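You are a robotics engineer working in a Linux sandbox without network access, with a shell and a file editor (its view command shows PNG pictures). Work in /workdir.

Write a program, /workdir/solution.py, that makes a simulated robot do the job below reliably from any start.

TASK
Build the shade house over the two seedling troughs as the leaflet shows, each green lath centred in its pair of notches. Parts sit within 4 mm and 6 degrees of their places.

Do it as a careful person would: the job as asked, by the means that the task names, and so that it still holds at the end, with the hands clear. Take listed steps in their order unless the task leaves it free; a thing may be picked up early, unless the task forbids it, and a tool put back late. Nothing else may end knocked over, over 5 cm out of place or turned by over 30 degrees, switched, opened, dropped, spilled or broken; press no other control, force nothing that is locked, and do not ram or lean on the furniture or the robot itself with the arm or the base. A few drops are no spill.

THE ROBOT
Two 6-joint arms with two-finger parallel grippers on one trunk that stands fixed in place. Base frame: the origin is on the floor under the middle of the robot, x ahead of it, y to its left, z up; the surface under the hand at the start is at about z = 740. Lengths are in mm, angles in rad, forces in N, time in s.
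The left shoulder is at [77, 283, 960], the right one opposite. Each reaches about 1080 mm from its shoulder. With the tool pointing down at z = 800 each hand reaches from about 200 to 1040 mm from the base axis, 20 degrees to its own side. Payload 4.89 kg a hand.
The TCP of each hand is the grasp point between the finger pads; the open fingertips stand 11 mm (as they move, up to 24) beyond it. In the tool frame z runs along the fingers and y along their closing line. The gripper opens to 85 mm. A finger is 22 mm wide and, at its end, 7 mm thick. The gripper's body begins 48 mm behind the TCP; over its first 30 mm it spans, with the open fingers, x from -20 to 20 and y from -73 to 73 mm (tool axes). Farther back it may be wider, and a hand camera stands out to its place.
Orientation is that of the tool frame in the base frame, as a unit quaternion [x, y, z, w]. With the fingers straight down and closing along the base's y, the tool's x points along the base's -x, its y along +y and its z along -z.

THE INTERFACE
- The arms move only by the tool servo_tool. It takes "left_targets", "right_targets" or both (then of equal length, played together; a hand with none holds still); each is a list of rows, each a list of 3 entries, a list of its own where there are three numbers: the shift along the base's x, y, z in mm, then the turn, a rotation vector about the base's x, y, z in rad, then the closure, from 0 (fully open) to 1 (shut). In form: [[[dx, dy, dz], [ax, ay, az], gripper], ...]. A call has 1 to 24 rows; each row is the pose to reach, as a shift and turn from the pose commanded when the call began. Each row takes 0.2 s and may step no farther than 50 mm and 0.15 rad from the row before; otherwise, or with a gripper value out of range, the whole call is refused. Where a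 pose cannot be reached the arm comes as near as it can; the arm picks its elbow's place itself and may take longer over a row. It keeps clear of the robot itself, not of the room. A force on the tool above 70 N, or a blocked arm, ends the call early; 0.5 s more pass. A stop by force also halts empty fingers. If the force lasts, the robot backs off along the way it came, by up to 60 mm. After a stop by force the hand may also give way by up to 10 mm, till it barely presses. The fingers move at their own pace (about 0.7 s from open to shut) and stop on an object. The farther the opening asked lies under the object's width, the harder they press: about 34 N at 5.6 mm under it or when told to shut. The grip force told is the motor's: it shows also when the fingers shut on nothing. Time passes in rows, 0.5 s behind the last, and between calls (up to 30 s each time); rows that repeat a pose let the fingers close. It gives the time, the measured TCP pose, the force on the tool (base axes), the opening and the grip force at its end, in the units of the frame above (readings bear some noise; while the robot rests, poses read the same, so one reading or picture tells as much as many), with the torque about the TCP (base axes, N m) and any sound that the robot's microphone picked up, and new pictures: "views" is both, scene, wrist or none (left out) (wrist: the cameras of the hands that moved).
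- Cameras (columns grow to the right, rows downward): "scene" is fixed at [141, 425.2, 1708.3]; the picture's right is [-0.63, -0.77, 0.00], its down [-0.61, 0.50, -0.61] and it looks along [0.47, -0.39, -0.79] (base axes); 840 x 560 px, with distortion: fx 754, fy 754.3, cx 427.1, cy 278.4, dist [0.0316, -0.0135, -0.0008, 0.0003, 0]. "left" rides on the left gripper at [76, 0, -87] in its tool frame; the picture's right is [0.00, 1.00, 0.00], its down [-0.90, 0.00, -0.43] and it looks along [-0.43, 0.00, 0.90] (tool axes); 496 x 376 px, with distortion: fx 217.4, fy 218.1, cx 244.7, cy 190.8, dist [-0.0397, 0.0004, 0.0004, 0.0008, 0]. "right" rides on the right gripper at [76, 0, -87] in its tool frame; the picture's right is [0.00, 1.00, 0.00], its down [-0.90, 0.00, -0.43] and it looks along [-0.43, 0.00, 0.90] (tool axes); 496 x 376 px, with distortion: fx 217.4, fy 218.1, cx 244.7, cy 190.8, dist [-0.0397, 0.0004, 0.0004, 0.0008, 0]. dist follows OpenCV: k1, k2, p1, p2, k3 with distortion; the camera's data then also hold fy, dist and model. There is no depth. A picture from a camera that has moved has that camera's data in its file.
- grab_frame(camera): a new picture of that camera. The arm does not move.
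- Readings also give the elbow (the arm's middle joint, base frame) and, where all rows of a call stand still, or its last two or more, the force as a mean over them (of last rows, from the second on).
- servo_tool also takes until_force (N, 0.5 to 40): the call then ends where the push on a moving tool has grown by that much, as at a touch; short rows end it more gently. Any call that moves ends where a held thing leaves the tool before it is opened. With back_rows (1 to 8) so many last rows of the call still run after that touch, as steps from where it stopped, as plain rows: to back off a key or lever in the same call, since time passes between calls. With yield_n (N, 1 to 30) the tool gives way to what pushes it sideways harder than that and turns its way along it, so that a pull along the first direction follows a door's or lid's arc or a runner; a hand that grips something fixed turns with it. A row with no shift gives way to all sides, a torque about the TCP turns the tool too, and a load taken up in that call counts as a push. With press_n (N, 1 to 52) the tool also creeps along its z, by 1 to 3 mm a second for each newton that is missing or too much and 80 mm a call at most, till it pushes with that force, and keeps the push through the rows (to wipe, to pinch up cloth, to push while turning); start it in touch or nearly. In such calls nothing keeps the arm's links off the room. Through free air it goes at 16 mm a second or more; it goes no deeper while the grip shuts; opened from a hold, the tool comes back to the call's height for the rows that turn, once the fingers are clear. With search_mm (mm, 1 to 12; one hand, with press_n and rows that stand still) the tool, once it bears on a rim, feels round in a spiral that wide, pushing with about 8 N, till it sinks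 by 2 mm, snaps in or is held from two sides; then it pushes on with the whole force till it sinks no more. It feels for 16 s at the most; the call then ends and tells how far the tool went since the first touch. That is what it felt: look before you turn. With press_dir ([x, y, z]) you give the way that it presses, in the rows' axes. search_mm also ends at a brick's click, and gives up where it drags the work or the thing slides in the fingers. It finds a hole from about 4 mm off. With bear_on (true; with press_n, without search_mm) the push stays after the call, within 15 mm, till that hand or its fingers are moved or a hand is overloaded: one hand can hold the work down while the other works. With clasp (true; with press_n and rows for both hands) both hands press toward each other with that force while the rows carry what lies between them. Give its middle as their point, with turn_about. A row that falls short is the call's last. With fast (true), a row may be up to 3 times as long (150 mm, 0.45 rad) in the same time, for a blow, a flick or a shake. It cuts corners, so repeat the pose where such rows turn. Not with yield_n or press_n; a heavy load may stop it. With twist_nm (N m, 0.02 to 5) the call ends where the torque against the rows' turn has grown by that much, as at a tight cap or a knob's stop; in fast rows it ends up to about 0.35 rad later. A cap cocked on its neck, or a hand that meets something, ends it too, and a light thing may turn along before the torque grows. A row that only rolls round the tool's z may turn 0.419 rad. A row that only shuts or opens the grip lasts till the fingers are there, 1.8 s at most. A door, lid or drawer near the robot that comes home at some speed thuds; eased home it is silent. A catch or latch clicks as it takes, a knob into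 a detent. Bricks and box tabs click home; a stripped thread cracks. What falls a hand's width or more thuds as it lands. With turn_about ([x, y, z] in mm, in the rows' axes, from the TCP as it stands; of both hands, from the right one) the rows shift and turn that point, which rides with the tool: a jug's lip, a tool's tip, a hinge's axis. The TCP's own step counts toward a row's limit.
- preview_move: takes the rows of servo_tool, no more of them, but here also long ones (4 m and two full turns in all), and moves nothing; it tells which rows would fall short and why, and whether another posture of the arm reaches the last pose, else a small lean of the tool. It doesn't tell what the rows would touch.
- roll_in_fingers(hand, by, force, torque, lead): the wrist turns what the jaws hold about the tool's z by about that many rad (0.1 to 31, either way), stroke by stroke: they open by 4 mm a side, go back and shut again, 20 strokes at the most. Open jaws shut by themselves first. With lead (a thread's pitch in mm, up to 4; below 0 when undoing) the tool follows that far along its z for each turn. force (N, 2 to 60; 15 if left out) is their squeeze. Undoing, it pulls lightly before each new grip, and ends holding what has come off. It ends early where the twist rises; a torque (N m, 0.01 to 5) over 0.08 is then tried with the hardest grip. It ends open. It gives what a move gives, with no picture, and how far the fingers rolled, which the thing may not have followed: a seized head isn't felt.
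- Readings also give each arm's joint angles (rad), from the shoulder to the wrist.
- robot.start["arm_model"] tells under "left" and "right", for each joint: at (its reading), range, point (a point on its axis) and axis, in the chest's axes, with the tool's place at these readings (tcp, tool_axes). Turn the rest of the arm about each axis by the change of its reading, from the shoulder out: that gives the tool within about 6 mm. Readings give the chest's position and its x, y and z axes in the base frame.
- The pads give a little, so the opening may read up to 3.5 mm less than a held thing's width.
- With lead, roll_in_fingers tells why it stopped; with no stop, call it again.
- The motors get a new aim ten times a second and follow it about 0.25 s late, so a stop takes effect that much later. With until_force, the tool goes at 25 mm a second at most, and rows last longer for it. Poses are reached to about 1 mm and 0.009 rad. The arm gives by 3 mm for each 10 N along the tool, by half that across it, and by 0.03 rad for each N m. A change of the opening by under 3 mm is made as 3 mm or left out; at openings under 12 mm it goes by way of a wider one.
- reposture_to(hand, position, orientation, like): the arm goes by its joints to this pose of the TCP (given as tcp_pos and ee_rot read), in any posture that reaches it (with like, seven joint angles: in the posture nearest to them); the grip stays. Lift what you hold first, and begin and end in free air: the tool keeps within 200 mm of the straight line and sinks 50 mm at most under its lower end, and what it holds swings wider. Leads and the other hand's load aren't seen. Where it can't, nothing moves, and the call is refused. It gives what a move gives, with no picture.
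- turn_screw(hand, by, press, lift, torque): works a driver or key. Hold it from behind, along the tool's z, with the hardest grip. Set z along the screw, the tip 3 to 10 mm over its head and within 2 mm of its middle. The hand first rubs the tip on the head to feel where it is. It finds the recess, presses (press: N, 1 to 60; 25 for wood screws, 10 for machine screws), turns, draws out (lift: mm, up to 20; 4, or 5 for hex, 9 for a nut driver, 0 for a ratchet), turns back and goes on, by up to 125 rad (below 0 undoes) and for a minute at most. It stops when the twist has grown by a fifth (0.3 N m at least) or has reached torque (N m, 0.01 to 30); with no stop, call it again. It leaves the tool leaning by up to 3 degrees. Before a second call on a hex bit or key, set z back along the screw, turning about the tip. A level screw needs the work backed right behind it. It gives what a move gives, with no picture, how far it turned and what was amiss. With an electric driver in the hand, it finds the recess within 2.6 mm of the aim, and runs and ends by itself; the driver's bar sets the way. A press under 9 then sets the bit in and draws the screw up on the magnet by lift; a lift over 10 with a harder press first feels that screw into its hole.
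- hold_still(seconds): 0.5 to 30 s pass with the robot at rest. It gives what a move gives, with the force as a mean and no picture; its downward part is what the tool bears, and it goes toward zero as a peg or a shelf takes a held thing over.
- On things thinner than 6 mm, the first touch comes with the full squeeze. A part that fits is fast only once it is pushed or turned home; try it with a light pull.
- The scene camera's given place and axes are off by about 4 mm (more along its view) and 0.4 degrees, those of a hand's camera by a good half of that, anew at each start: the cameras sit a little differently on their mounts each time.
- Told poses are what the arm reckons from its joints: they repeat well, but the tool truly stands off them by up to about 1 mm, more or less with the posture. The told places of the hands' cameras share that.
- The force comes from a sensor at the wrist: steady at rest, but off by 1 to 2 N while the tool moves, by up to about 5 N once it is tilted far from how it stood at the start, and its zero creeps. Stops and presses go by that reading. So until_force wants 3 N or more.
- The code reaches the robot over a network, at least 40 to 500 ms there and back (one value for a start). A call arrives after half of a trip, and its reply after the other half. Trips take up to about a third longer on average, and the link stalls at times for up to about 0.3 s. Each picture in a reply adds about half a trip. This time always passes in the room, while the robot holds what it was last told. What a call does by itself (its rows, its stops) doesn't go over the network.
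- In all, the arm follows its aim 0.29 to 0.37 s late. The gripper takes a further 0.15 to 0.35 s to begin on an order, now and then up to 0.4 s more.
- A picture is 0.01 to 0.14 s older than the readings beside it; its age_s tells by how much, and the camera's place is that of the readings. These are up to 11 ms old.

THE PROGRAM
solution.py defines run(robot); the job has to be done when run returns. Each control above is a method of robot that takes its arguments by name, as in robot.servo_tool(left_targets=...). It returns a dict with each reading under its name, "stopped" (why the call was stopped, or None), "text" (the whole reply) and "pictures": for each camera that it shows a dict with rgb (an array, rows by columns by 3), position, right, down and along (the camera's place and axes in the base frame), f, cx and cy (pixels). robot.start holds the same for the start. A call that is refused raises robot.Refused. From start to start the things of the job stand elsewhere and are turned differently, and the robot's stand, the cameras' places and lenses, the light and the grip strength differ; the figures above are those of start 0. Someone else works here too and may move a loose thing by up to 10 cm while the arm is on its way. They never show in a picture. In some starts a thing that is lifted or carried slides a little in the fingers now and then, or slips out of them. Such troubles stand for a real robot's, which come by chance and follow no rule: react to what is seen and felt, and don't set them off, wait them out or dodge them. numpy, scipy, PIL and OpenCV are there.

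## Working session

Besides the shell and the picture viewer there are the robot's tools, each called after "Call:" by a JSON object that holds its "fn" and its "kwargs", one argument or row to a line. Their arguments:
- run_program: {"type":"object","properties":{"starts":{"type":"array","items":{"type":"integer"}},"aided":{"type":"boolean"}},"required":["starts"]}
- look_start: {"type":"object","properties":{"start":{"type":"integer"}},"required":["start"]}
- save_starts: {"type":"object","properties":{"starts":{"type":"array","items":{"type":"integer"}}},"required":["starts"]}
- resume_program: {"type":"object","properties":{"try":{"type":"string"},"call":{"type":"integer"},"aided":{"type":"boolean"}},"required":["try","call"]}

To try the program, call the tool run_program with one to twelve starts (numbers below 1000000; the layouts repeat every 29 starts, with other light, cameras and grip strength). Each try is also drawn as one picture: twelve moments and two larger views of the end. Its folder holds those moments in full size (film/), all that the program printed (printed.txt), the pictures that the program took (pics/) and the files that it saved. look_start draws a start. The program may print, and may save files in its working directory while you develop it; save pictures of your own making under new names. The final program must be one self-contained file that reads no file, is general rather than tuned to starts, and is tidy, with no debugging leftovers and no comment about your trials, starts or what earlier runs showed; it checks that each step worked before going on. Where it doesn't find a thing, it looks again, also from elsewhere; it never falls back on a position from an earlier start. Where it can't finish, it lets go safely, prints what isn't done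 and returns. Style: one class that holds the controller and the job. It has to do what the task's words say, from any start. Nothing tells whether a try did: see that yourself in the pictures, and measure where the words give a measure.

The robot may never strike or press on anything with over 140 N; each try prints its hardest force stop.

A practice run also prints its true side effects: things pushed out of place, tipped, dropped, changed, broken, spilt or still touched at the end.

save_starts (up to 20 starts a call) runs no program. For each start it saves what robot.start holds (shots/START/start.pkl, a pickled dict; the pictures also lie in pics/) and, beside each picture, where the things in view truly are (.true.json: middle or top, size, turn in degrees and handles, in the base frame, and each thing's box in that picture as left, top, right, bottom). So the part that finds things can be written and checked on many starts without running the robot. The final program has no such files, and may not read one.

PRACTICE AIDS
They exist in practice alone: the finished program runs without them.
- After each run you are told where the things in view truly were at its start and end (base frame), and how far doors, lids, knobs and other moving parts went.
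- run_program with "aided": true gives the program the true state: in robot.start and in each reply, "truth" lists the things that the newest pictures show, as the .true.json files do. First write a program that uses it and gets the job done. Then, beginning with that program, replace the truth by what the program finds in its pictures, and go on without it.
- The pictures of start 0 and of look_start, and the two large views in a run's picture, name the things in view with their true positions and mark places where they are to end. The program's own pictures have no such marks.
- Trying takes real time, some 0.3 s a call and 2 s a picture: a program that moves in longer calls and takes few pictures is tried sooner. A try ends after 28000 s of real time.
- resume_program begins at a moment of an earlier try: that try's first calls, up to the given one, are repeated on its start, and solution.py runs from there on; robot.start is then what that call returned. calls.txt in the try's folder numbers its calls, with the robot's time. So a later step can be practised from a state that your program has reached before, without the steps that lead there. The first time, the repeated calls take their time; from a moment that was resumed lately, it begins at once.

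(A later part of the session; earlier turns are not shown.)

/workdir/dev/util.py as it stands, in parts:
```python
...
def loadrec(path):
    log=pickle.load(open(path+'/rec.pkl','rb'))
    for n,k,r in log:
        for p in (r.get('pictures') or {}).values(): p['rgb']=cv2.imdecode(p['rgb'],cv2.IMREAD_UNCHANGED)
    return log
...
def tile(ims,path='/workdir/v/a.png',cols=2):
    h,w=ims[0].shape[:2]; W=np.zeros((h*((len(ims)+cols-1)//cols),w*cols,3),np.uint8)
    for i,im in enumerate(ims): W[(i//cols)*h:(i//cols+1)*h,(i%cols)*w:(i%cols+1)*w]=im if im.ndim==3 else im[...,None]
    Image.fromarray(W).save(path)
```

```bash
cd /workdir && sed -n 240,287p dev/src/30_vision.py; cat dev/util.py dev/rec.py dev/dev_run.py dev/build.py dev/calls.py; cat runs/008_start0/notes.txt | tail -150 | cut -c1-200
```

```text
        return strength, strength * np.exp(-0.5 * inner ** 2) * (outer > 0.7 * inner)

    def fit(self, parts, views, sigma, reaches=(4, 2, 1, 1), axes=np.eye(3), calibrate=False):
        """Moves the parts, as one body, onto their edges in the views.

        sigma says how far the body may be off, in mm and degrees along these axes. With
        calibrate, the mount of the views' camera is corrected too. Returns the share of
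        the visible edges that were found, their number and the pose's remaining doubt.
        """
        sigma = np.r_[sigma[:3], np.radians(sigma[3:])]
        prior = 1 / np.r_[sigma, [3.0] * 3, [0.006] * 3] ** 2
        prior[6:] *= 1.0 if calibrate else 1e9
        total, hand = np.zeros(12), views[0].hand
        others = self.things()
        result = Record(share=0.0, count=0.0, visible=0.0, doubt=sigma, traces=[])
        for reach in reaches:
            centre = parts[0].pose[:3, 3]
            rows, result.traces = [], []
            for view, part in itertools.product(views, parts):
                seen = self.trace(view, part, reach, [other for other in others if other is not part])
                if seen is not None:
                    eye, g = self.eye(view), seen.gradient
                    rows.append(np.c_[g @ axes, np.cross(seen.point - centre, g) @ axes, -g @ eye[:3, :3],
                                      -np.cross(seen.point - eye[:3, 3], g) @ eye[:3, :3],
                                      seen.offset, seen.span, seen.found, seen.weight])
                    result.traces.append((view, seen))
            if not rows:
                return result
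            rows = np.vstack(rows)
            slopes, (offset, span, found, weight) = rows[:, :12], rows[:, 12:].T
            step = np.zeros(12)
            for shrink in (1.3, 1.0, 0.8, 0.6, 0.5):
                miss = offset - slopes @ step
                trust = weight * found / (1 + (miss / (0.5 * shrink * span)) ** 2) ** 2 / 0.7 ** 2
                normal = slopes.T @ (slopes * trust[:, None]) + np.diag(prior)
                step = np.linalg.solve(normal, slopes.T @ (trust * offset) - prior * total)
            total += step
            move = frame(centre + axes @ step[:3], axes @ step[3:6]) @ frame(-centre)
            for part in parts:
                part.pose = move @ part.pose
            if calibrate:
                hand.camera_fix = hand.camera_fix @ frame(step[6:9], step[9:])
            on_edge = (np.abs(offset - slopes @ step) < 1.0) * np.minimum(4 * found, 1)
            result.share, result.count = np.average(on_edge, weights=weight ** 2), np.sum(on_edge * weight)
            result.visible = np.sum(weight)
            result.doubt = np.sqrt(np.diag(np.linalg.inv(normal)))[:6]
        return result

import sys,pickle,time,glob; sys.path.insert(0,'/workdir/dev')
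from build import source
exec(source())
from layouts import layout
from PIL import Image
np.set_printoptions(precision=2,suppress=True,linewidth=200)
def loadrec(path):
    log=pickle.load(open(path+'/rec.pkl','rb'))
    for n,k,r in log:
        for p in (r.get('pictures') or {}).values(): p['rgb']=cv2.imdecode(p['rgb'],cv2.IMREAD_UNCHANGED)
    return log
class Replay:
    Refused=RuntimeError
    def __init__(s,log): s.log=log; s.start=log[0][2]; s.i=1
    def __getattr__(s,name):
        def call(**kw):
            n,k,r=s.log[s.i]; assert n==name,(s.i,n,name); s.i+=1; return r
        return call
def views_of(log,cls=None):
    rp=Replay(log); b=(cls or ShadeHouseBuilder)(rp); V=[]
    for i,(n,k,r) in enumerate(log):
        if n=='grab_frame':
            rp.i=i-1; v=b.look(b.hands[k['camera']]); v.call=i; v.tool=v.hand.tool; V.append(v)
    return b,V
def overlay(res,scale=2):
    out={}
    for view,t in res.traces:
        if id(view) not in out:
            im=np.clip(view.image,0,255)*(0.6+0.4*view.clear[...,None])
            out[id(view)]=cv2.resize(im.astype(np.uint8),None,fx=scale,fy=scale,interpolation=cv2.INTER_CUBIC)
        im=out[id(view)]
        for p,a,o,f in zip(t.pixel,t.across,t.offset,t.found):
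            q=(p+0.5)*scale-0.5; e=(p+a*o+0.5)*scale-0.5
            cv2.circle(im,tuple(int(round(x)) for x in q),1,(0,0,255) if f>0.25 and abs(o)<1 else (255,0,0),-1)
            if f>0.25: cv2.line(im,tuple(int(round(x)) for x in q),tuple(int(round(x)) for x in e),(0,255,255),1)
    return list(out.values())
def tile(ims,path='/workdir/v/a.png',cols=2):
    h,w=ims[0].shape[:2]; W=np.zeros((h*((len(ims)+cols-1)//cols),w*cols,3),np.uint8)
    for i,im in enumerate(ims): W[(i//cols)*h:(i//cols+1)*h,(i%cols)*w:(i%cols+1)*w]=im if im.ndim==3 else im[...,None]
    Image.fromarray(W).save(path)
import pickle, time, traceback, atexit
class Recorder:
    def __init__(s, robot):
        s._r = robot; s.start = robot.start; s.Refused = robot.Refused; s.log = [('start', {}, robot.start)]
    def __getattr__(s, name):
        def call(**kw):
            r = getattr(s._r, name)(**kw); s.log.append((name, kw, r)); return r
        return call
    def save(s):
        out = []
        for name, kw, r in s.log:
            r = dict(r)
            if r.get('pictures'):
                r['pictures'] = {k: dict(p, rgb=cv2.imencode('.png', np.ascontiguousarray(p['rgb']))[1]) for k, p in r['pictures'].items()}
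            out.append((name, kw, r))
        pickle.dump(out, open('rec.pkl', 'wb'))
def run(robot):
    rec = Recorder(robot)
    b = ShadeHouseBuilder(rec)
    lines = []
    def note(*w):
        lines.append(f"[{len(rec.log)}] " + " ".join(str(x) for x in w))
    b.note = note
    import builtins
    real = builtins.print
    globals()['print'] = lambda *w: (note('PRINT', *w), real(*w))
    try:
        b.run()
    except Exception:
        note(traceback.format_exc()); real(traceback.format_exc()[-600:])
    finally:
        rec.save(); open('notes.txt', 'w').write("\n".join(lines) + "\n")
import sys,glob
def source():
    return ''.join(open(f).read() for f in sorted(glob.glob('/workdir/dev/src/*.py')))
if __name__=='__main__':
    s=source()
    for extra in sys.argv[1:]: s+='\n\n'+open(extra).read()
    open('/workdir/solution.py','w').write(s)
from util import *
log=loadrec(sys.argv[1]); a=int(sys.argv[2]) if len(sys.argv)>2 else 0; z=int(sys.argv[3]) if len(sys.argv)>3 else 9999
for i,(n,k,r) in enumerate(log):
    if not a<=i<=z: continue
    if n=='grab_frame': print(i,'PIC',k['camera']); continue
    if n=='start': print(r['left_tcp_pos'],r['right_tcp_pos']); continue
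    h='left' if 'left_targets' in k else 'right'; rows=k[h+'_targets']
    R=Rotation.from_quat(r[h+'_ee_rot']).as_matrix()
    print(i,r['time'],h[0],len(rows),np.round(rows[-1][0],1),'->',r[h+'_tcp_pos'],'z',R[:,2].round(2),'x',R[:2,0].round(1),'gap',r[h+'_finger_gap'],'F',r[h+'_wrist_force'],k.get('until_force',''),(r['stopped'] or '')[:int(sys.argv[4]) if len(sys.argv)>4 else 60])
[365]   judge post 0.72 39 1.0 [610.8 120.3 826.6]
[365]   judge post 0.17 6 0.56 [795.5 333.9 908.8]
[365]   judge post 0.13 6 0.59 [757.3 275.9 906.8]
[365]   judge post 0.21 12 0.53 [709.7 238.  905.7]
[372]   judge post 0.27 15 0.48 [728.1 389.7 829.3]
[372]   judge post 0.21 15 0.4 [724.1 329.7 823.9]
[372]   judge post 0.19 21 0.16 [716.4 252.7 839.3]
[372]   judge post 0.26 31 0.13 [716.4 199.2 837.9]
[372]   judge post 0.76 84 0.51 [750.7 120.7 826. ]
[372]   judge post 0.66 52 1.0 [610.1 117.5 830.6]
[372]   judge post 0.07 1 0.59 [1055.7  253.7  761.2]
[372]   judge post 0.08 1 0.65 [1040.3  390.   761. ]
[372]   judge post 0.38 6 0.51 [1095.8  185.1  758.4]
[378] take post left 0.3 [749.8 120.3 826. ] [-0.9 -0.4 -0. ] 29.0
[385]   grip 0.82 33 [-1.7  0.   1.5] [-0.1 -0.2 -0. ]
[385]   off [ -2.3  -0.3 -30.8] 0.2
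[387]   felt True -1.6 [0.1 0.1]
[391]   put 0.83 47 0.3 0.1 [750.1 119.6 826.2]
[396] take post left 0.0 [610.4 119.7 826.5] [-0.2 -0.  -0. ] 29.0
[403]   grip 0.68 28 [-0.8 -0.1  1.3] [0.  0.3 0. ]
[403]   off [ -1.1   0.6 -30.5] 0.4
[405]   felt True -1.9 [-0.1  0.7]
[409]   put 0.75 43 0.4 0.2 [609.4 120.2 827.2]
[414] take beam left 1.8 [495.9  -1.7 760.7] [-0.1  0.3 -0. ] 33.0
[422]   grip 0.7 54 [-0.   0.5 -0.6] [ 0.  -1.6 -0. ]
[422]   off [  0.7  -0.3 -31.8] 1.4
[424]   felt True -0.4 [0.4 0.4]
[428]   put 0.72 102 0.5 0.2 [750.4  -2.4 890.6]
[433] take beam left 1.8 [548.9  -1.8 760.9] [-0.2  0.3  0. ] 33.0
[441]   grip 0.76 58 [ 0.2 -0.1 -0.3] [ 0.  -0.5 -0. ]
[441]   off [  0.4  -0.3 -30.7] 0.5
[443]   felt True -0.5 [0.3 0.1]
[447]   put 0.69 99 0.7 0.3 [609.6  -1.8 891.6]
[454] take lath right 0.7 [ 645.7 -269.9  756.9] [0.4 1.4 0. ] 27.0
[463]   grip 0.95 36 [0.  0.2 0.4] [ 0.  -0.   0.1]
[463]   off [  0.4  -0.8 -24.1] 0.0
[465]   felt True 5.0 [0.4 0.4]
[466]   felt True 3.0 [0.7 0.1]
[469]   grip 1.0 38 [-0.   0.   0.3] [0.  2.1 0. ]
[469]   off [ -0.3  -0.2 -17.8] 2.1
[472]   grip 0.97 37 [-0.   0.   0.1] [ 0.  -0.2 -0. ]
[472]   off [  0.2  -0.5 -18. ] 0.5
[474]   felt True 5.0 [-0.1 -0.3]
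[475]   felt True 5.1 [0.4 0.3]
[478]   grip 0.97 37 [ 0.  -0.   0.2] [0.  0.1 0.1]
[478]   off [  1.2   1.  -17.1] 0.3
[480]   felt True 4.7 [-0.   0.5]
[481]   felt True 2.7 [0.3 0.2]
[484]   grip 1.0 40 [0.  0.  0.4] [-0.   2.2 -0. ]
[484]   off [ -2.8   0.5 -17.7] 2.5
[487]   grip 0.98 39 [-0.   0.   0.1] [ 0.   0.1 -0. ]
[487]   off [ -0.5   0.1 -18.3] 0.2
[489]   felt True 3.9 [0.3 0.5]
[490]   felt True 2.6 [0.1 0.3]
[493]   grip 1.0 42 [-0.1  0.  -0. ] [0.  2.1 0. ]
[493]   off [  0.4   1.3 -18.4] 2.0
[496]   grip 0.98 41 [-0.   0.  -0.1] [0.  0.2 0. ]
[496]   off [ -0.    0.6 -18.5] 0.3
[498]   felt True -1.0 [0.1 0.5]
[502]   put 0.97 64 0.7 0.3 [679.8  89.7 899.7]
[507] take lath right 0.5 [ 645.4 -313.9  757. ] [-0.3  0.   0.1] 27.0
[515]   grip 0.95 35 [-0.3 -0.1  0. ] [-0.   0.1 -0.1]
[515]   off [ -0.3  -0.5 -23.6] 0.3
[517]   felt True -0.5 [0.  0.3]
[521]   put 0.94 62 0.6 0.3 [680.   53.4 899.5]
[526] take lath right 0.4 [ 645.  -226.5  757. ] [ 0.2 -0.   0.1] 27.0
[534]   grip 0.95 35 [-0.1 -0.3  0.3] [-0.   0.2 -0.3]
[534]   off [ -0.2  -0.1 -23.4] 0.3
[536]   felt True -0.7 [-0.3 -0.5]
[540]   put 0.97 64 1.3 0.4 [679.4  16.4 899.7]
[545] take lath right 0.7 [ 645.6 -357.8  757. ] [0.4 0.  0.1] 27.0
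[553]   grip 1.0 37 [ 0.2 -0.   0.2] [-0.   0.4 -0.1]
[553]   off [ -0.9   0.1 -24. ] 0.2
[555]   felt True 4.3 [-0.   0.4]
[556]   felt False -0.7 [-0.  -0.7]
[560]   doubt trough [718.  -2. 782.] 0.59 52 0.45
[560]   doubt trough [642.  -1. 782.] 1.0 28 0.46
[560]   put 0.97 64 1.0 0.2 [680.  -20.1 899.9]
[565] take lath right 0.8 [ 645.8 -401.7  757.1] [0.4 0.3 0. ] 27.0
[573]   grip 0.95 37 [0.  0.3 1.3] [-0.   1.3  0.2]
[573]   off [ -0.3  -0.2 -23.1] 1.3
[575]   felt True 3.7 [0.5 0.3]
[576]   felt True 3.7 [0.3 0.2]
[579]   grip 0.97 38 [-0.  -0.1 -0.8] [-0.   0.2  0. ]
[579]   off [ -0.2  -0.3 -19.2] 0.6
[581]   felt True 4.7 [0.1 0.1]
[582]   felt True 4.6 [ 0.2 -0.1]
[585]   grip 1.0 37 [-0.  -0.  -0.2] [-0.   0.2  0. ]
[585]   off [  1.3   0.5 -18.4] 0.3
[587]   felt True 5.0 [0.1 0.4]
[588]   felt True 5.0 [-0.   0.4]
[591]   grip 0.95 35 [-0.   0.  -0.1] [-0.  -0.1 -0. ]
[591]   off [ -1.9   0.2 -17.6] 0.1
[593]   felt True 2.1 [0.2 0.1]
[594]   felt True 2.1 [-0.3  0.3]
[597]   grip 0.95 35 [ 0.   0.  -0.2] [-0.  -1.5 -0. ]
[597]   off [  1.4   1.4 -17.2] 1.0
[599]   felt True 5.0 [-0.1  0.1]
[600]   felt True 4.7 [-0.   0.3]
[603]   grip 0.97 36 [-0.  -0.  -0.5] [-0.   0.1  0. ]
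[603]   off [ -0.3  -1.9 -18.3] 0.2
[605]   felt True -0.9 [-0.1  0.2]
[609]   put 0.91 60 2.1 0.3 [680.4 -57.  900.5]
[614] take lath right 1.8 [ 645.6 -181.6  756.9] [0.1 0.6 0.1] 27.0
[622]   grip 1.0 35 [-0.1 -0.  -0.1] [-0.   0.2  0.2]
[622]   off [  0.1  -0.1 -24.9] 0.3
[624]   felt True 1.5 [0.9 0.7]
[628]   put 0.89 59 3.1 0.9 [680.3 -93.5 900.7]
[636]   doubt post [ 750. -123.  827.] 0.52 26 0.3
[636]   judge lath 0.39 10 0.5 [717.6 -37.4 757.5]
[636]   judge lath 0.36 9 0.53 [716.8 -36.  757.5]
[636]   judge lath 0.38 40 0.47 [ 736.2 -134.9  765.2]
[636]   judge lath 0.45 19 0.43 [ 745.6 -136.4  752.9]
[636]   judge lath 0.24 5 0.5 [737.5 -49.9 759.3]
[636]   judge lath 0.25 6 0.5 [737.6 -52.2 758.4]
[636]   judge lath 0.31 19 0.5 [676.5 -57.  782.1]
[636]   judge lath 0.4 25 0.86 [676.5 -61.  786.4]
[636]   judge lath 0.36 18 0.5 [773.2 -54.1 781.1]
[636]   judge lath 0.26 13 0.5 [780.2 -57.3 780.6]
[636]   judge lath 0.42 38 0.42 [ 727.7 -136.2  779.7]
[636]   judge lath 0.35 39 0.45 [ 728.  -137.4  770.8]
[636]   judge lath 0.39 32 1.0 [677.2 -61.  817.5]
[636]   judge lath 0.33 30 0.9 [674.6 -72.2 823.5]
[636]   judge lath 0.33 33 0.5 [ 677.5 -124.4  821. ]
[636]   judge lath 0.39 44 0.5 [ 677.4 -116.5  817.9]
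[636]   judge lath 0.36 16 0.96 [792.2 -66.1 820.1]
[636]   judge lath 0.45 19 0.98 [792.1 -68.1 820.3]
[636]   judge lath 0.34 32 0.52 [657.3 -79.  862.1]
[636]   judge lath 0.38 39 0.52 [657.2 -84.3 878.5]
[636]   judge lath 0.36 38 0.52 [ 655.  -109.4  862.2]
[636]   judge lath 0.29 57 0.52 [ 655.  -109.6  862.9]
[636]   judge lath 0.52 30 0.55 [764.7 -82.5 870.2]
[636]   judge lath 0.38 25 0.54 [759.8 -86.  863.8]
[636]   judge lath 0.64 92 0.87 [634.4 -93.9 901.1]
[636]   judge lath 0.35 49 0.8 [626.9 -94.8 904.7]
[636]   judge lath 0.81 63 1.0 [732.8 -92.3 904.4]
[636]   judge lath 0.42 37 1.0 [737.1 -90.8 903. ]
[636]   judge lath 0.52 53 0.57 [568.  -94.9 899.2]
[636]   judge lath 0.29 31 0.55 [566.3 -93.5 897.4]
[640] take lath right 1.3 [732.8 -92.2 904.4] [ 0.   0.1 -0. ] 27.0
[648]   grip 0.71 32 [18.1 -0.6  0.7] [-0.   0.6  0.1]
[648]   off [ 18.1   0.6 -23.2] 0.6
[651]   grip 0.77 34 [ 9.8 -0.1  0.4] [-0.   0.6  0. ]
[651]   off [  9.6   0.1 -17.6] 0.3
[654]   grip 0.95 36 [10.2  0.   1.2] [ 0.  4. -0.]
[654]   off [  8.5  -0.1 -14.9] 4.3
[657]   felt True 0.2 [0.4 0.2]
[661]   doubt lath [680. -91. 900.] 0.46 59 1.0
[661]   put 0.45 26 0.2 0.0 [680.  -91.6 900.4]
[664] PRINT The shade house is built.
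```

```bash
cd /workdir && ls runs/008_start0 runs/008_start0/film; ls runs/008_start0/pics | wc -l; cat dev/layouts.py; ls shots | wc -l; cat dev/sim.py
```

```text
runs/008_start0:
calls.txt
film
film.png
notes.txt
pics
printed.txt
rec.pkl
solution.py

runs/008_start0/film:
00_0s.png
01_37s.png
02_76s.png
03_129s.png
04_186s.png
05_261s.png
06_361s.png
07_498s.png
08_689s.png
09_808s.png
10_943s.png
11_1080s.png
246
import json,glob,numpy as np
def layout(n):
    T={}
    for f in glob.glob(f'shots/{n}/pics/*.true.json'):
        for t in json.load(open(f))['things']:
            T[(t['name'],tuple(t['centre']))]=t
    return list(T.values())
if __name__=='__main__':
  for n in range(29):
    L=layout(n); by={}
    for t in L: by.setdefault(t['name'].split()[-1],[]).append(t)
    f=np.array(by['floor'][0]['centre']) if 'floor' in by else None
    s=f"{n}: floor {f[:2].astype(int).tolist() if f is not None else None} n={[len(by.get(k,[])) for k in ('trough','post','beam','lath','leaflet')]}"
    for k in ('trough','beam','lath','leaflet'):
        for t in by.get(k,[]):
            c=np.array(t['centre']); d=c-f
            if k=='beam' and d[1]==0 and d[0] in(-131,-184) and t['yaw']==-90: continue
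            if k=='lath' and d[0]==-35 and (d[1]+180)%44==0 and t['yaw']==-90: continue
            s+=f" |{k[:2]} {c[0]:.0f},{c[1]:.0f} y{t['yaw']:.0f}"+(f" t{t['tilt']}" if t['tilt'] else '')
    print(s)
32
"""Planner-only dry run on true layouts."""
from util import *
def world(n):
    b=ShadeHouseBuilder(Record(start=pickle.load(open(f'/workdir/shots/{n}/start.pkl','rb'))))
    L=layout(n); f=np.array([t for t in L if 'floor' in t['name']][0]['centre'])
    b.floor.pose=frame(f)@spin('z',90); b.middle[:2]=f[:2]; b.board.pose=frame(f+(-55,0,-16))@spin('z',-90); b.rack.pose=b.board.pose@frame(RACK_ON_BOARD)
    b.leaflet.pose=frame(f+(125,0,-22))@spin('z',-90)@spin('x',62)@frame((0,148.5,0))
    for t in L:
        k=t['name'].split()[-1]; c=np.array(t['centre'],float)
        if k not in SYMMETRIES: continue
        p=b.missing(k)[0]
        if k=='post': p.pose=frame(c)@spin('y',-90); continue
        P=frame(c)@spin('z',t['yaw']+90*(k=='lath'))
        if t['tilt']:
            opts=[P@spin('x',s*t['tilt']) for s in (1,-1)]; P=max(opts,key=lambda P:P[0,2]*(-1 if k=='beam' else 1))
        p.pose=P@frame((0,0,-5 if k=='trough' else 0))
    b.lay_out_seats(); return b
if __name__=='__main__':
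  for n in map(int,sys.argv[1:]):
    b=world(n); out=[]; t0=time.time()
    for seat in b.seats:
        loose=[p for p in b.things(seat.kind) if p.seat is None]; ready=[p for p in loose if b.lies_on(p)==0]
        goals=[b.seat_pose(seat)@t for t in SYMMETRIES[seat.kind][:24]]
        pl=b.plan(ready,goals)
        if pl is None:
            part=loose[0]; got=[]
            def stop(plan): got.append(plan); raise Stuck()
            b.pick_up=stop
            try: b.move_aside(part)
            except (Stuck,Setback): pass
            out.append(f"{seat.kind[0]}:ASIDE({b.lies_on(part)},{[(round(p.cost,1),p.hand.name,p.goal[:3,3].round()) for p in got]})")
        else:
            part=pl.part; T=pl.goal@pl.grip.hold; K=part.pose@pl.turn@pl.grip.take
            tl=lambda T: int(round(np.degrees(np.arccos(np.clip(-T[2,2],-1,1)))))
            out.append(f"{seat.kind[0]}{pl.hand.name[0].upper()}{pl.cost:.1f}"+(f"/{tl(K)},{tl(T)}" if tl(K) or tl(T) else '')+(f"@{pl.grip.hold[0,3]:.0f}" if seat.kind in('trough',) or n==0 else ''))
            for h in b.hands.values(): h.parked=h is not pl.hand
        part.pose=b.seat_pose(seat); part.seat=seat; seat.part=part
    print(n,f"{time.time()-t0:.0f}s",' '.join(out),flush=True)
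```

```bash
cd /workdir && grep -v judge runs/008_start0/notes.txt | head -120 | cut -c1-160; python dev/calls.py runs/008_start0 455 500 200 | cut -c1-330
```

```text
[34] calibrated left 4 1.0 [680.12  -2.04 761.5 ]
[62] calibrated right 4 1.0 [680.16  -1.86 762.  ]
[69] take trough left 0.6 [607.1 339.8 765.6] [ 0.4 -0.2  0.1] 51.0
[79]   grip 0.98 49 [-0.   0.2 -0.7] [ 1.2 -0.1 -0.1]
[79]   off [ -0.7  -0.2 -25.2] 1.5
[81]   felt True 0.5 [0.  0.5]
[85]   put 1.0 76 0.1 0.1 [717.8  -2.2 780.4]
[90] take trough left 0.4 [493.9 375.8 765.1] [ 0.8 -0.1  0.1] 51.0
[99]   grip 1.0 50 [-0.1  0.3 -1. ] [1.8 0.2 0. ]
[99]   off [ -0.8  -0.2 -25.2] 1.8
[101]   felt True -0.6 [0.9 0. ]
[105]   put 1.0 76 0.3 0.1 [642.4  -2.1 780.4]
[109] take post left 1.1 [724.6 267.9 824.8] [-0.4 -0.  -0. ] 29.0
[119]   grip 0.71 28 [-7.   0.4  1.4] [-0.2 -5.7  0. ]
[119]   off [ -3.6   0.5 -31.8] 5.5
[122]   grip 0.54 24 [4.1 0.1 0.2] [ 0.   8.1 -0. ]
[122]   off [ -1.8   1.  -25.9] 7.9
[125]   grip 0.53 20 [-7.1 -0.3 -0.3] [ -0.  -10.8   0. ]
[125]   off [  1.3  -0.5 -25.6] 10.7
[128]   felt True 13.2 [ 0.4 -0.4]
[129]   felt True 13.1 [ 0.8 -0.2]
[132]   grip 0.58 26 [11.3  0.3  0.3] [ 0.3 15.9 -0.2]
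[132]   off [ -1.3  -0.1 -25.2] 16.3
[135]   grip 0.59 25 [-4.1  0.4  0.7] [ 0.1 -4.  -0.1]
[135]   off [ -1.2  -0.2 -25.9] 3.9
[138]   grip 0.61 24 [-6.9 -0.5 -0.2] [ -0.3 -10.6   0.1]
[138]   off [  1.4   0.3 -25.9] 11.0
[141]   felt True 12.4 [ 0.1 -0.3]
[142]   felt True 12.2 [ 0.6 -0.4]
[145]   grip 0.64 28 [8.1 0.  1. ] [-0.2  9.7  0.1]
[145]   off [  1.8  -0.4 -25.1] 9.7
[148]   grip 0.64 27 [0.1 0.1 0. ] [-0.  -0.1  0. ]
[148]   off [  0.4  -0.6 -25.8] 0.3
[150]   felt True -2.5 [ 0.4 -0.4]
[154]   put 0.92 52 0.3 0.1 [ 749.9 -124.   826.2]
[159] take post left 0.0 [724.8 327.9 824.5] [ 0.3  0.  -0. ] 29.0
[169]   grip 0.73 29 [-0.8  0.1  1.1] [-0.1  0.1 -0. ]
[169]   off [ -0.6   0.1 -31.5] 0.2
[171]   felt True -0.8 [0.1 0.2]
[175]   put 0.82 47 0.4 0.1 [749.9 120.  826.2]
[179] take post left 0.4 [724.6 207.9 825.1] [ 0.2  0.3 -0. ] 29.0
[188]   grip 0.58 23 [-5.8 -0.5 -0.3] [ 0.2 -5.4  0. ]
[188]   off [ -0.3   0.5 -32. ] 5.5
[191]   grip 0.66 26 [-0.6 -0.1  1.4] [0.1 0.3 0. ]
[191]   off [ -0.7   0.6 -24.3] 0.4
[193]   felt True 12.6 [0.1 0.6]
[194]   felt True 12.6 [0.6 0.2]
[197]   grip 0.71 28 [-1.4 -0.1  0.4] [ 0.1 -0.4  0. ]
[197]   off [ -1.2   0.2 -24.9] 0.3
[199]   felt True 11.9 [-0.2 -0.6]
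[200]   felt True 11.7 [ 0.8 -0.3]
[203]   grip 0.67 26 [ 0.3 -0.1  0.4] [0.1 0.8 0. ]
[203]   off [  1.2  -0.2 -25.4] 0.5
[205]   felt True 11.4 [-0.   0.2]
[206]   felt True 10.8 [ 1.  -0.1]
[209]   grip 0.69 27 [-2.4 -0.1 -1. ] [ 0.  -2.4  0. ]
[209]   off [ -1.5  -0.1 -26.8] 1.9
[211]   felt True 11.3 [-0.1 -0.6]
[212]   felt True 11.5 [ 0.5 -0.9]
[215]   grip 0.71 28 [ 1.9 -0.   0.6] [0.1 2.4 0. ]
[215]   off [  1.5   0.8 -25.6] 2.6
[218]   grip 0.66 25 [ 8.4 -0.1  1.2] [ 0.1  8.5 -0. ]
[218]   off [  0.2  -0.  -25.3] 8.4
[221]   grip 0.67 28 [-5.8  0.1 -0.5] [-0.1 -5.6 -0. ]
[221]   off [ -0.2   0.2 -26.5] 5.4
[224]   felt True 11.4 [0.2 0. ]
[225]   felt True 11.4 [ 0.4 -0.2]
[228]   grip 0.72 29 [-0.9 -0.1 -0. ] [ 0.1 -0.6  0. ]
[228]   off [  0.2  -2.5 -25.6] 0.3
[230]   felt True 11.2 [-0.1 -0.1]
[231]   felt True 11.1 [ 0.3 -0.4]
[232] PRINT Trying again: a post did not go into its place
[280] take post left 0.7 [724.8 387.9 824.9] [ 0.2 -0.1 -0. ] 29.0
[289]   doubt post [ 564. -250.  771.] 0.69 33 0.11
[289]   grip 0.74 29 [-0.6 -0.9  1.4] [-0.1  0.4  0. ]
[289]   off [ -0.5   1.5 -30.1] 0.7
[291]   felt True -1.1 [0.1 0.2]
[295]   put 0.73 41 0.7 0.1 [ 609.4 -123.7  826.5]
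[310] take post right 13.9 [ 567.2 -253.7  773.2] [ 1.  -1.2  0. ] 29.0
[320]   doubt trough [642.  -2. 781.] 1.0 38 0.48
[320]   doubt post [750. 120. 827.] 0.8 24 0.09
[320]   grip 0.94 16 [ -8.4  -0.  -13.5] [ 0.   0.6 -0. ]
[320]   off [  1.6   2.3 -48.8] 0.7
[322]   felt True 18.8 [-0.4 -0.4]
[323]   felt True 18.6 [ 0.  -0.2]
[326]   grip 0.81 15 [ 0.6 -0.1  0.2] [-0.   0.1  0. ]
[326]   off [  0.1   0.4 -25.2] 0.3
[328]   felt True 18.1 [-0.7  0.6]
[329]   felt True 18.1 [-0.3  0.1]
[332]   grip 0.81 15 [ 0.  -0.   0.2] [-0.   0.1  0. ]
[332]   off [  1.5  -0.2 -25.6] 0.2
[334]   felt True 17.9 [-0.2  0.2]
[335]   felt True 18.0 [0.2 0.6]
[338]   grip 0.85 16 [ 0.  -0.1  0.3] [-0.  0.  0.]
[338]   off [ -2.5   0.8 -25.3] 0.2
[340]   felt True 17.6 [-0.2  0.3]
[341]   felt True 17.6 [0. 0.]
[344]   doubt trough [643.  -2. 781.] 1.0 37 0.48
[344]   grip 0.76 14 [ 0.1 -0.   0.2] [-0. -0.  0.]
[344]   off [  1.    1.4 -25.5] 0.3
[346]   felt True 17.6 [-0.   0.2]
[347]   felt True 17.6 [-0.1  0.3]
[350]   grip 0.86 16 [-0.  -0.   0.2] [ 0.  -0.1 -0. ]
[350]   off [ -0.2  -2.7 -25.3] 0.3
[352]   felt True 16.6 [-0.1 -0.1]
[353]   felt True 14.6 [-0.6  0. ]
[354] PRINT Trying again: a post did not go into its place
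[378] take post left 0.3 [749.8 120.3 826. ] [-0.9 -0.4 -0. ] 29.0
[385]   grip 0.82 33 [-1.7  0.   1.5] [-0.1 -0.2 -0. ]
[385]   off [ -2.3  -0.3 -30.8] 0.2
[387]   felt True -1.6 [0.1 0.1]
[391]   put 0.83 47 0.3 0.1 [750.1 119.6 826.2]
[396] take post left 0.0 [610.4 119.7 826.5] [-0.2 -0.  -0. ] 29.0
[403]   grip 0.68 28 [-0.8 -0.1  1.3] [0.  0.3 0. ]
[403]   off [ -1.1   0.6 -30.5] 0.4
[405]   felt True -1.9 [-0.1  0.7]
[409]   put 0.75 43 0.4 0.2 [609.4 120.2 827.2]
[414] take beam left 1.8 [495.9  -1.7 760.7] [-0.1  0.3 -0. ] 33.0
[422]   grip 0.7 54 [-0.   0.5 -0.6] [ 0.  -1.6 -0. ]
[422]   off [  0.7  -0.3 -31.8] 1.4
455 757.8 r 12 [  0.2  -1.  -56.4] -> [629.7, -269.8, 778.0] z [-0. -0. -1.] x [-1.  0.] gap 27.5 F [0.6, 0.1, 0.3] 8.0 
456 759.8 r 3 [0. 0. 0.] -> [629.7, -269.8, 778.0] z [-0. -0. -1.] x [-1.  0.] gap 15.9 F [0.4, 0.3, 0.6]  
457 761.3 r 3 [ 0.  0. 30.] -> [629.8, -269.8, 807.5] z [-0. -0. -1.] x [-1.  0.] gap 15.9 F [0.3, 0.0, -1.0]  
458 763.1 r 4 [  0.    0.  137.6] -> [629.8, -269.8, 945.8] z [-0. -0. -1.] x [-1.  0.] gap 15.9 F [0.3, 0.1, -0.5]  
459 766.6 r 8 [ 34.2 358.   -0.7] -> [664.1, 86.5, 944.8] z [-0. -0. -1.] x [-1.  0.] gap 15.9 F [0.4, 0.4, -0.2]  
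460 768.7 r 1 [-0.1  1.7  0.3] -> [664.1, 88.8, 945.0] z [-0. -0. -1.] x [-1.  0.] gap 15.9 F [0.0, 0.5, -0.3]  
461 769.9 r 1 [0. 0. 0.] -> [664.1, 88.8, 945.0] z [-0. -0. -1.] x [-1.  0.] gap 15.9 F [0.1, 0.2, 0.0]  
462 PIC right
463 771.8 r 1 [  0.4  -0.8 -14.1] -> [664.1, 89.2, 930.5] z [-0. -0. -1.] x [-1.  0.] gap 15.9 F [0.3, -0.1, 0.6]  
464 773.7 r 6 [  0.1  -1.1 -14.6] -> [664.6, 88.5, 925.9] z [-0. -0. -1.] x [-1.  0.] gap 15.9 F [0.3, 0.2, 1.8] 5.0 stopped in row 5 (right hand): the force on the tool changed by as much as was asked; the commanded pose now lies on the row's line, as far along as the tool got
465 775.6 r 5 [ -0.4  -0.4 -10. ] -> [664.9, 88.2, 923.9] z [-0. -0. -1.] x [-1.  0.] gap 15.9 F [0.0, -0.1, 2.5] 10.0 stopped in row 5 (right hand): the force on the tool changed by as much as was asked; the commanded pose now lies on the row's line, as far along as the tool got
466 777.0 r 2 [-0.7 -0.1 15. ] -> [663.7, 88.4, 938.5] z [-0. -0. -1.] x [-1.  0.] gap 15.9 F [0.3, 0.6, -0.5]  
467 778.2 r 1 [0. 0. 0.] -> [663.7, 88.4, 938.4] z [-0. -0. -1.] x [-1.  0.] gap 15.9 F [0.1, 0.4, -0.6]  
468 PIC right
469 780.2 r 1 [-0.3 -0.2  0.2] -> [663.0, 88.7, 939.0] z [ 0.04 -0.   -1.  ] x [-1.  0.] gap 15.9 F [0.6, 0.0, -0.5]  
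470 781.4 r 1 [0. 0. 0.] -> [663.1, 88.6, 938.9] z [ 0.04 -0.   -1.  ] x [-1.  0.] gap 15.9 F [0.4, -0.1, -0.4]  
471 PIC right
472 783.3 r 1 [ 0.2 -0.5 -8. ] -> [664.1, 87.6, 931.1] z [ 0.03  0.   -1.  ] x [-1.  0.] gap 15.9 F [0.4, -0.6, -0.3]  
473 785.2 r 7 [ -0.5   0.3 -15.3] -> [663.5, 87.6, 925.8] z [ 0.04  0.   -1.  ] x [-1.  0.] gap 15.9 F [0.6, 0.1, 1.0] 5.0 stopped in row 6 (right hand): the force on the tool changed by as much as was asked; the commanded pose now lies on the row's line, as far along as the tool got
474 787.0 r 5 [  0.1   0.3 -10. ] -> [664.0, 88.2, 925.9] z [ 0.03 -0.   -1.  ] x [-1.  0.] gap 15.9 F [0.5, -0.1, 1.1] 10.0 stopped in row 5 (right hand): the force on the tool changed by as much as was asked; the commanded pose now lies on the row's line, as far along as the tool got
475 788.3 r 2 [-0.4 -0.3 12.9] -> [663.3, 87.1, 937.9] z [ 0.03 -0.01 -1.  ] x [-1.  0.] gap 15.9 F [0.3, 0.2, -0.4]  
476 789.5 r 1 [0. 0. 0.] -> [663.3, 87.2, 938.1] z [ 0.03 -0.01 -1.  ] x [-1.  0.] gap 15.9 F [0.3, 0.2, -0.4]  
477 PIC right
478 791.4 r 1 [ 1.2  1.  -7.1] -> [664.3, 88.6, 931.4] z [ 0.04 -0.   -1.  ] x [-1.  0.] gap 15.9 F [0.2, 0.0, -0.3]  
479 793.3 r 7 [  0.4  -0.4 -15.6] -> [664.7, 88.7, 925.5] z [ 0.04  0.   -1.  ] x [-1.  0.] gap 15.9 F [0.3, 0.2, 0.8] 5.0 stopped in row 6 (right hand): the force on the tool changed by as much as was asked; the commanded pose now lies on the row's line, as far along as the tool got
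480 795.3 r 4 [ 0.  -0.5 -9.7] -> [665.0, 88.4, 923.5] z [ 0.04  0.   -1.  ] x [-1.  0.] gap 15.9 F [0.2, 0.3, 1.4] 10.0 stopped in row 4 (right hand): the force on the tool changed by as much as was asked; the commanded pose now lies on the row's line, as far along as the tool got
481 796.7 r 2 [-0.3 -0.2 15.3] -> [664.2, 87.6, 938.2] z [ 0.03 -0.01 -1.  ] x [-1. -0.] gap 15.9 F [0.4, -0.1, -0.5]  
482 797.8 r 1 [0. 0. 0.] -> [664.2, 87.6, 938.3] z [ 0.03 -0.01 -1.  ] x [-1. -0.] gap 15.9 F [0.7, -0.1, -0.4]  
483 PIC right
484 799.6 r 1 [-2.8  0.5  0.3] -> [661.6, 87.9, 939.3] z [ 0.07 -0.   -1.  ] x [-1.  0.] gap 15.9 F [0.3, 0.3, -0.1]  
485 800.8 r 1 [0. 0. 0.] -> [661.6, 87.9, 939.1] z [ 0.07 -0.   -1.  ] x [-1.  0.] gap 15.9 F [0.2, -0.2, 0.2]  
486 PIC right
487 802.8 r 1 [-0.5  0.1 -8.3] -> [660.8, 88.8, 930.7] z [ 0.08 -0.01 -1.  ] x [-1.  0.] gap 15.9 F [0.9, -0.2, 0.3]  
488 804.6 r 6 [  0.4  -0.8 -15. ] -> [661.5, 88.5, 924.6] z [ 0.07 -0.01 -1.  ] x [-1. -0.] gap 15.9 F [0.3, -0.1, 0.3] 5.0 stopped in row 5 (right hand): the force on the tool changed by as much as was asked; the commanded pose now lies on the row's line, as far along as the tool got
489 806.5 r 4 [-0.3 -0.5 -8.9] -> [661.3, 88.3, 923.3] z [ 0.08  0.   -1.  ] x [-1.  0.] gap 15.9 F [0.4, -0.1, 0.9] 10.0 stopped in row 4 (right hand): the force on the tool changed by as much as was asked; the commanded pose now lies on the row's line, as far along as the tool got
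490 807.9 r 2 [-0.1 -0.3 15.4] -> [661.0, 87.8, 938.6] z [ 0.08  0.   -1.  ] x [-1.  0.] gap 15.9 F [0.6, 0.0, -0.2]  
491 809.0 r 1 [0. 0. 0.] -> [660.9, 87.9, 938.4] z [ 0.08  0.   -1.  ] x [-1.  0.] gap 15.9 F [0.7, 0.0, -0.1]  
492 PIC right
493 810.9 r 1 [ 0.4  1.3 -0.4] -> [661.4, 88.6, 938.4] z [ 0.11 -0.   -0.99] x [-1. -0.] gap 15.9 F [0.1, -0.6, -0.3]  
494 812.0 r 1 [0. 0. 0.] -> [661.4, 88.6, 938.5] z [ 0.11 -0.   -0.99] x [-1. -0.] gap 15.9 F [0.0, -0.6, -0.3]  
495 PIC right
496 814.0 r 1 [-0.   0.6 -8.5] -> [661.6, 89.7, 929.4] z [ 0.12 -0.   -0.99] x [-1. -0.] gap 15.9 F [0.7, -0.5, 0.1]  
497 816.2 r 6 [ -0.   -0.4 -14.3] -> [661.7, 89.8, 919.1] z [ 0.12 -0.   -0.99] x [-1.  0.] gap 15.9 F [0.4, -0.2, 0.3] 5.0 stopped in row 6 (right hand): the force on the tool changed by as much as was asked; the commanded pose now lies on the row's line, as far along as the tool got
498 818.0 r 3 [0. 0. 0.] -> [661.1, 89.2, 919.2] z [ 0.11 -0.01 -0.99] x [-1. -0.] gap 22.0 F [1.1, -0.4, 0.1]  
499 820.0 r 5 [ 0.   0.4 65. ] -> [661.6, 89.6, 983.9] z [ 0.11 -0.01 -0.99] x [-1. -0.] gap 22.0 F [0.1, -0.3, -0.2]  
500 821.2 r 1 [0. 0. 0.] -> [661.7, 89.6, 983.8] z [ 0.11 -0.01 -0.99] x [-1. -0.] gap 22.0 F [0.3, -0.3, -0.1]  
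```

View /workdir/runs/008_start0/film.png

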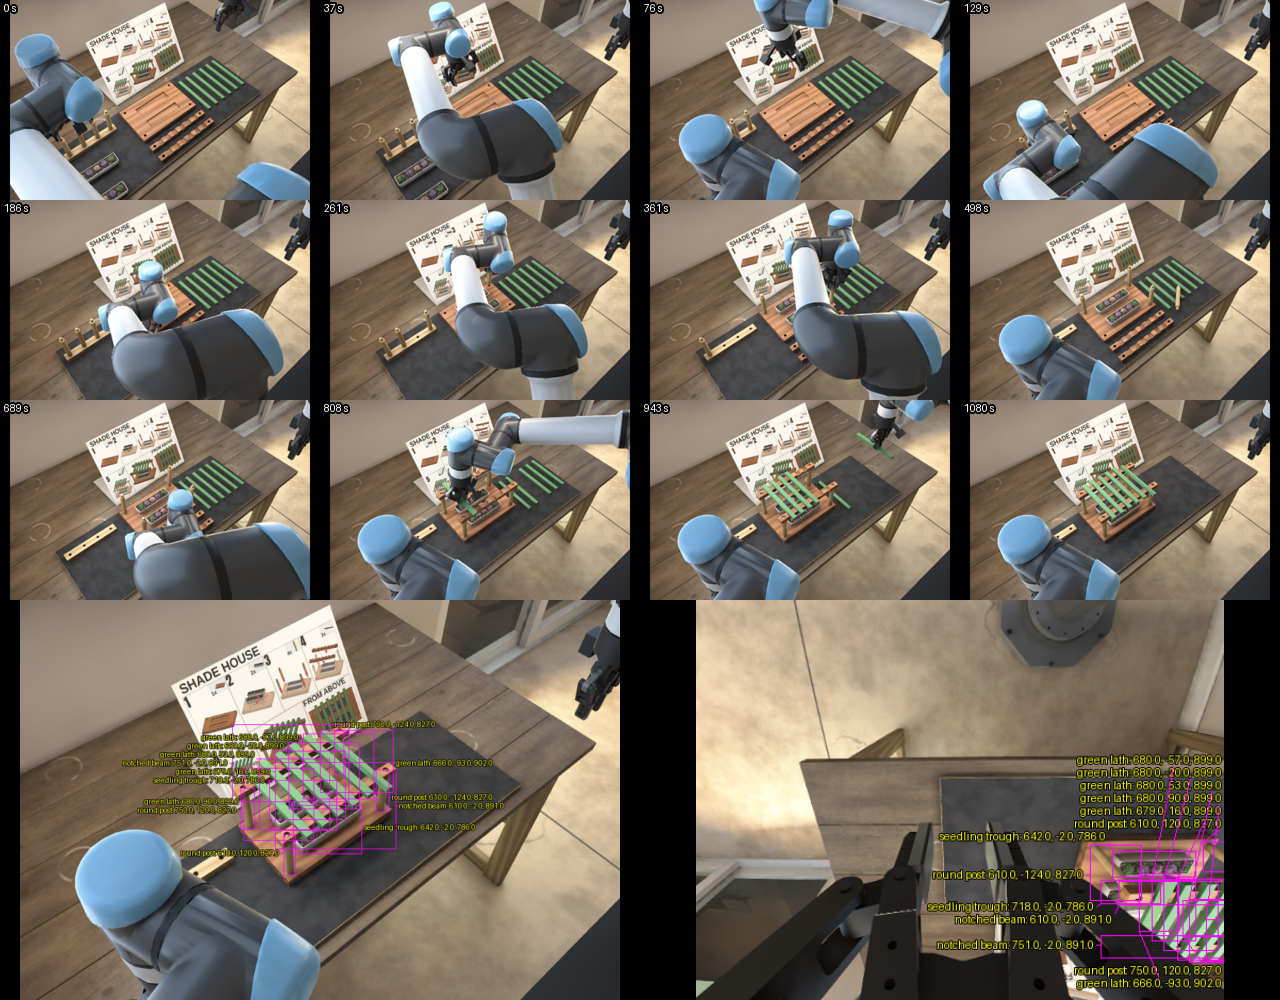

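```bash
cd /workdir && cat > dev/t7.py <<'E'
from util import *
log=loadrec('runs/008_start0')
ims=[]
for i in (118,168,187,288,384,402):
    n,k,r=log[i]; assert n=='grab_frame',(i,n)
    im=r['pictures'][k['camera']]['rgb']
    ims.append(cv2.resize(im[60:330,140:350],None,fx=2.4,fy=2.4,interpolation=cv2.INTER_CUBIC))
tile(ims,cols=3)
E
cd dev && python t7.py 2>&1 | tail; cd .. && python dev/t7.py
```

```text
Traceback (most recent call last):
  File "/workdir/dev/t7.py", line 2, in <module>
    log=loadrec('runs/008_start0')
  File "/workdir/dev/util.py", line 8, in loadrec
    log=pickle.load(open(path+'/rec.pkl','rb'))
                    ~~~~^^^^^^^^^^^^^^^^^^^^^^
FileNotFoundError: [Errno 2] No such file or directory: 'runs/008_start0/rec.pkl'
```

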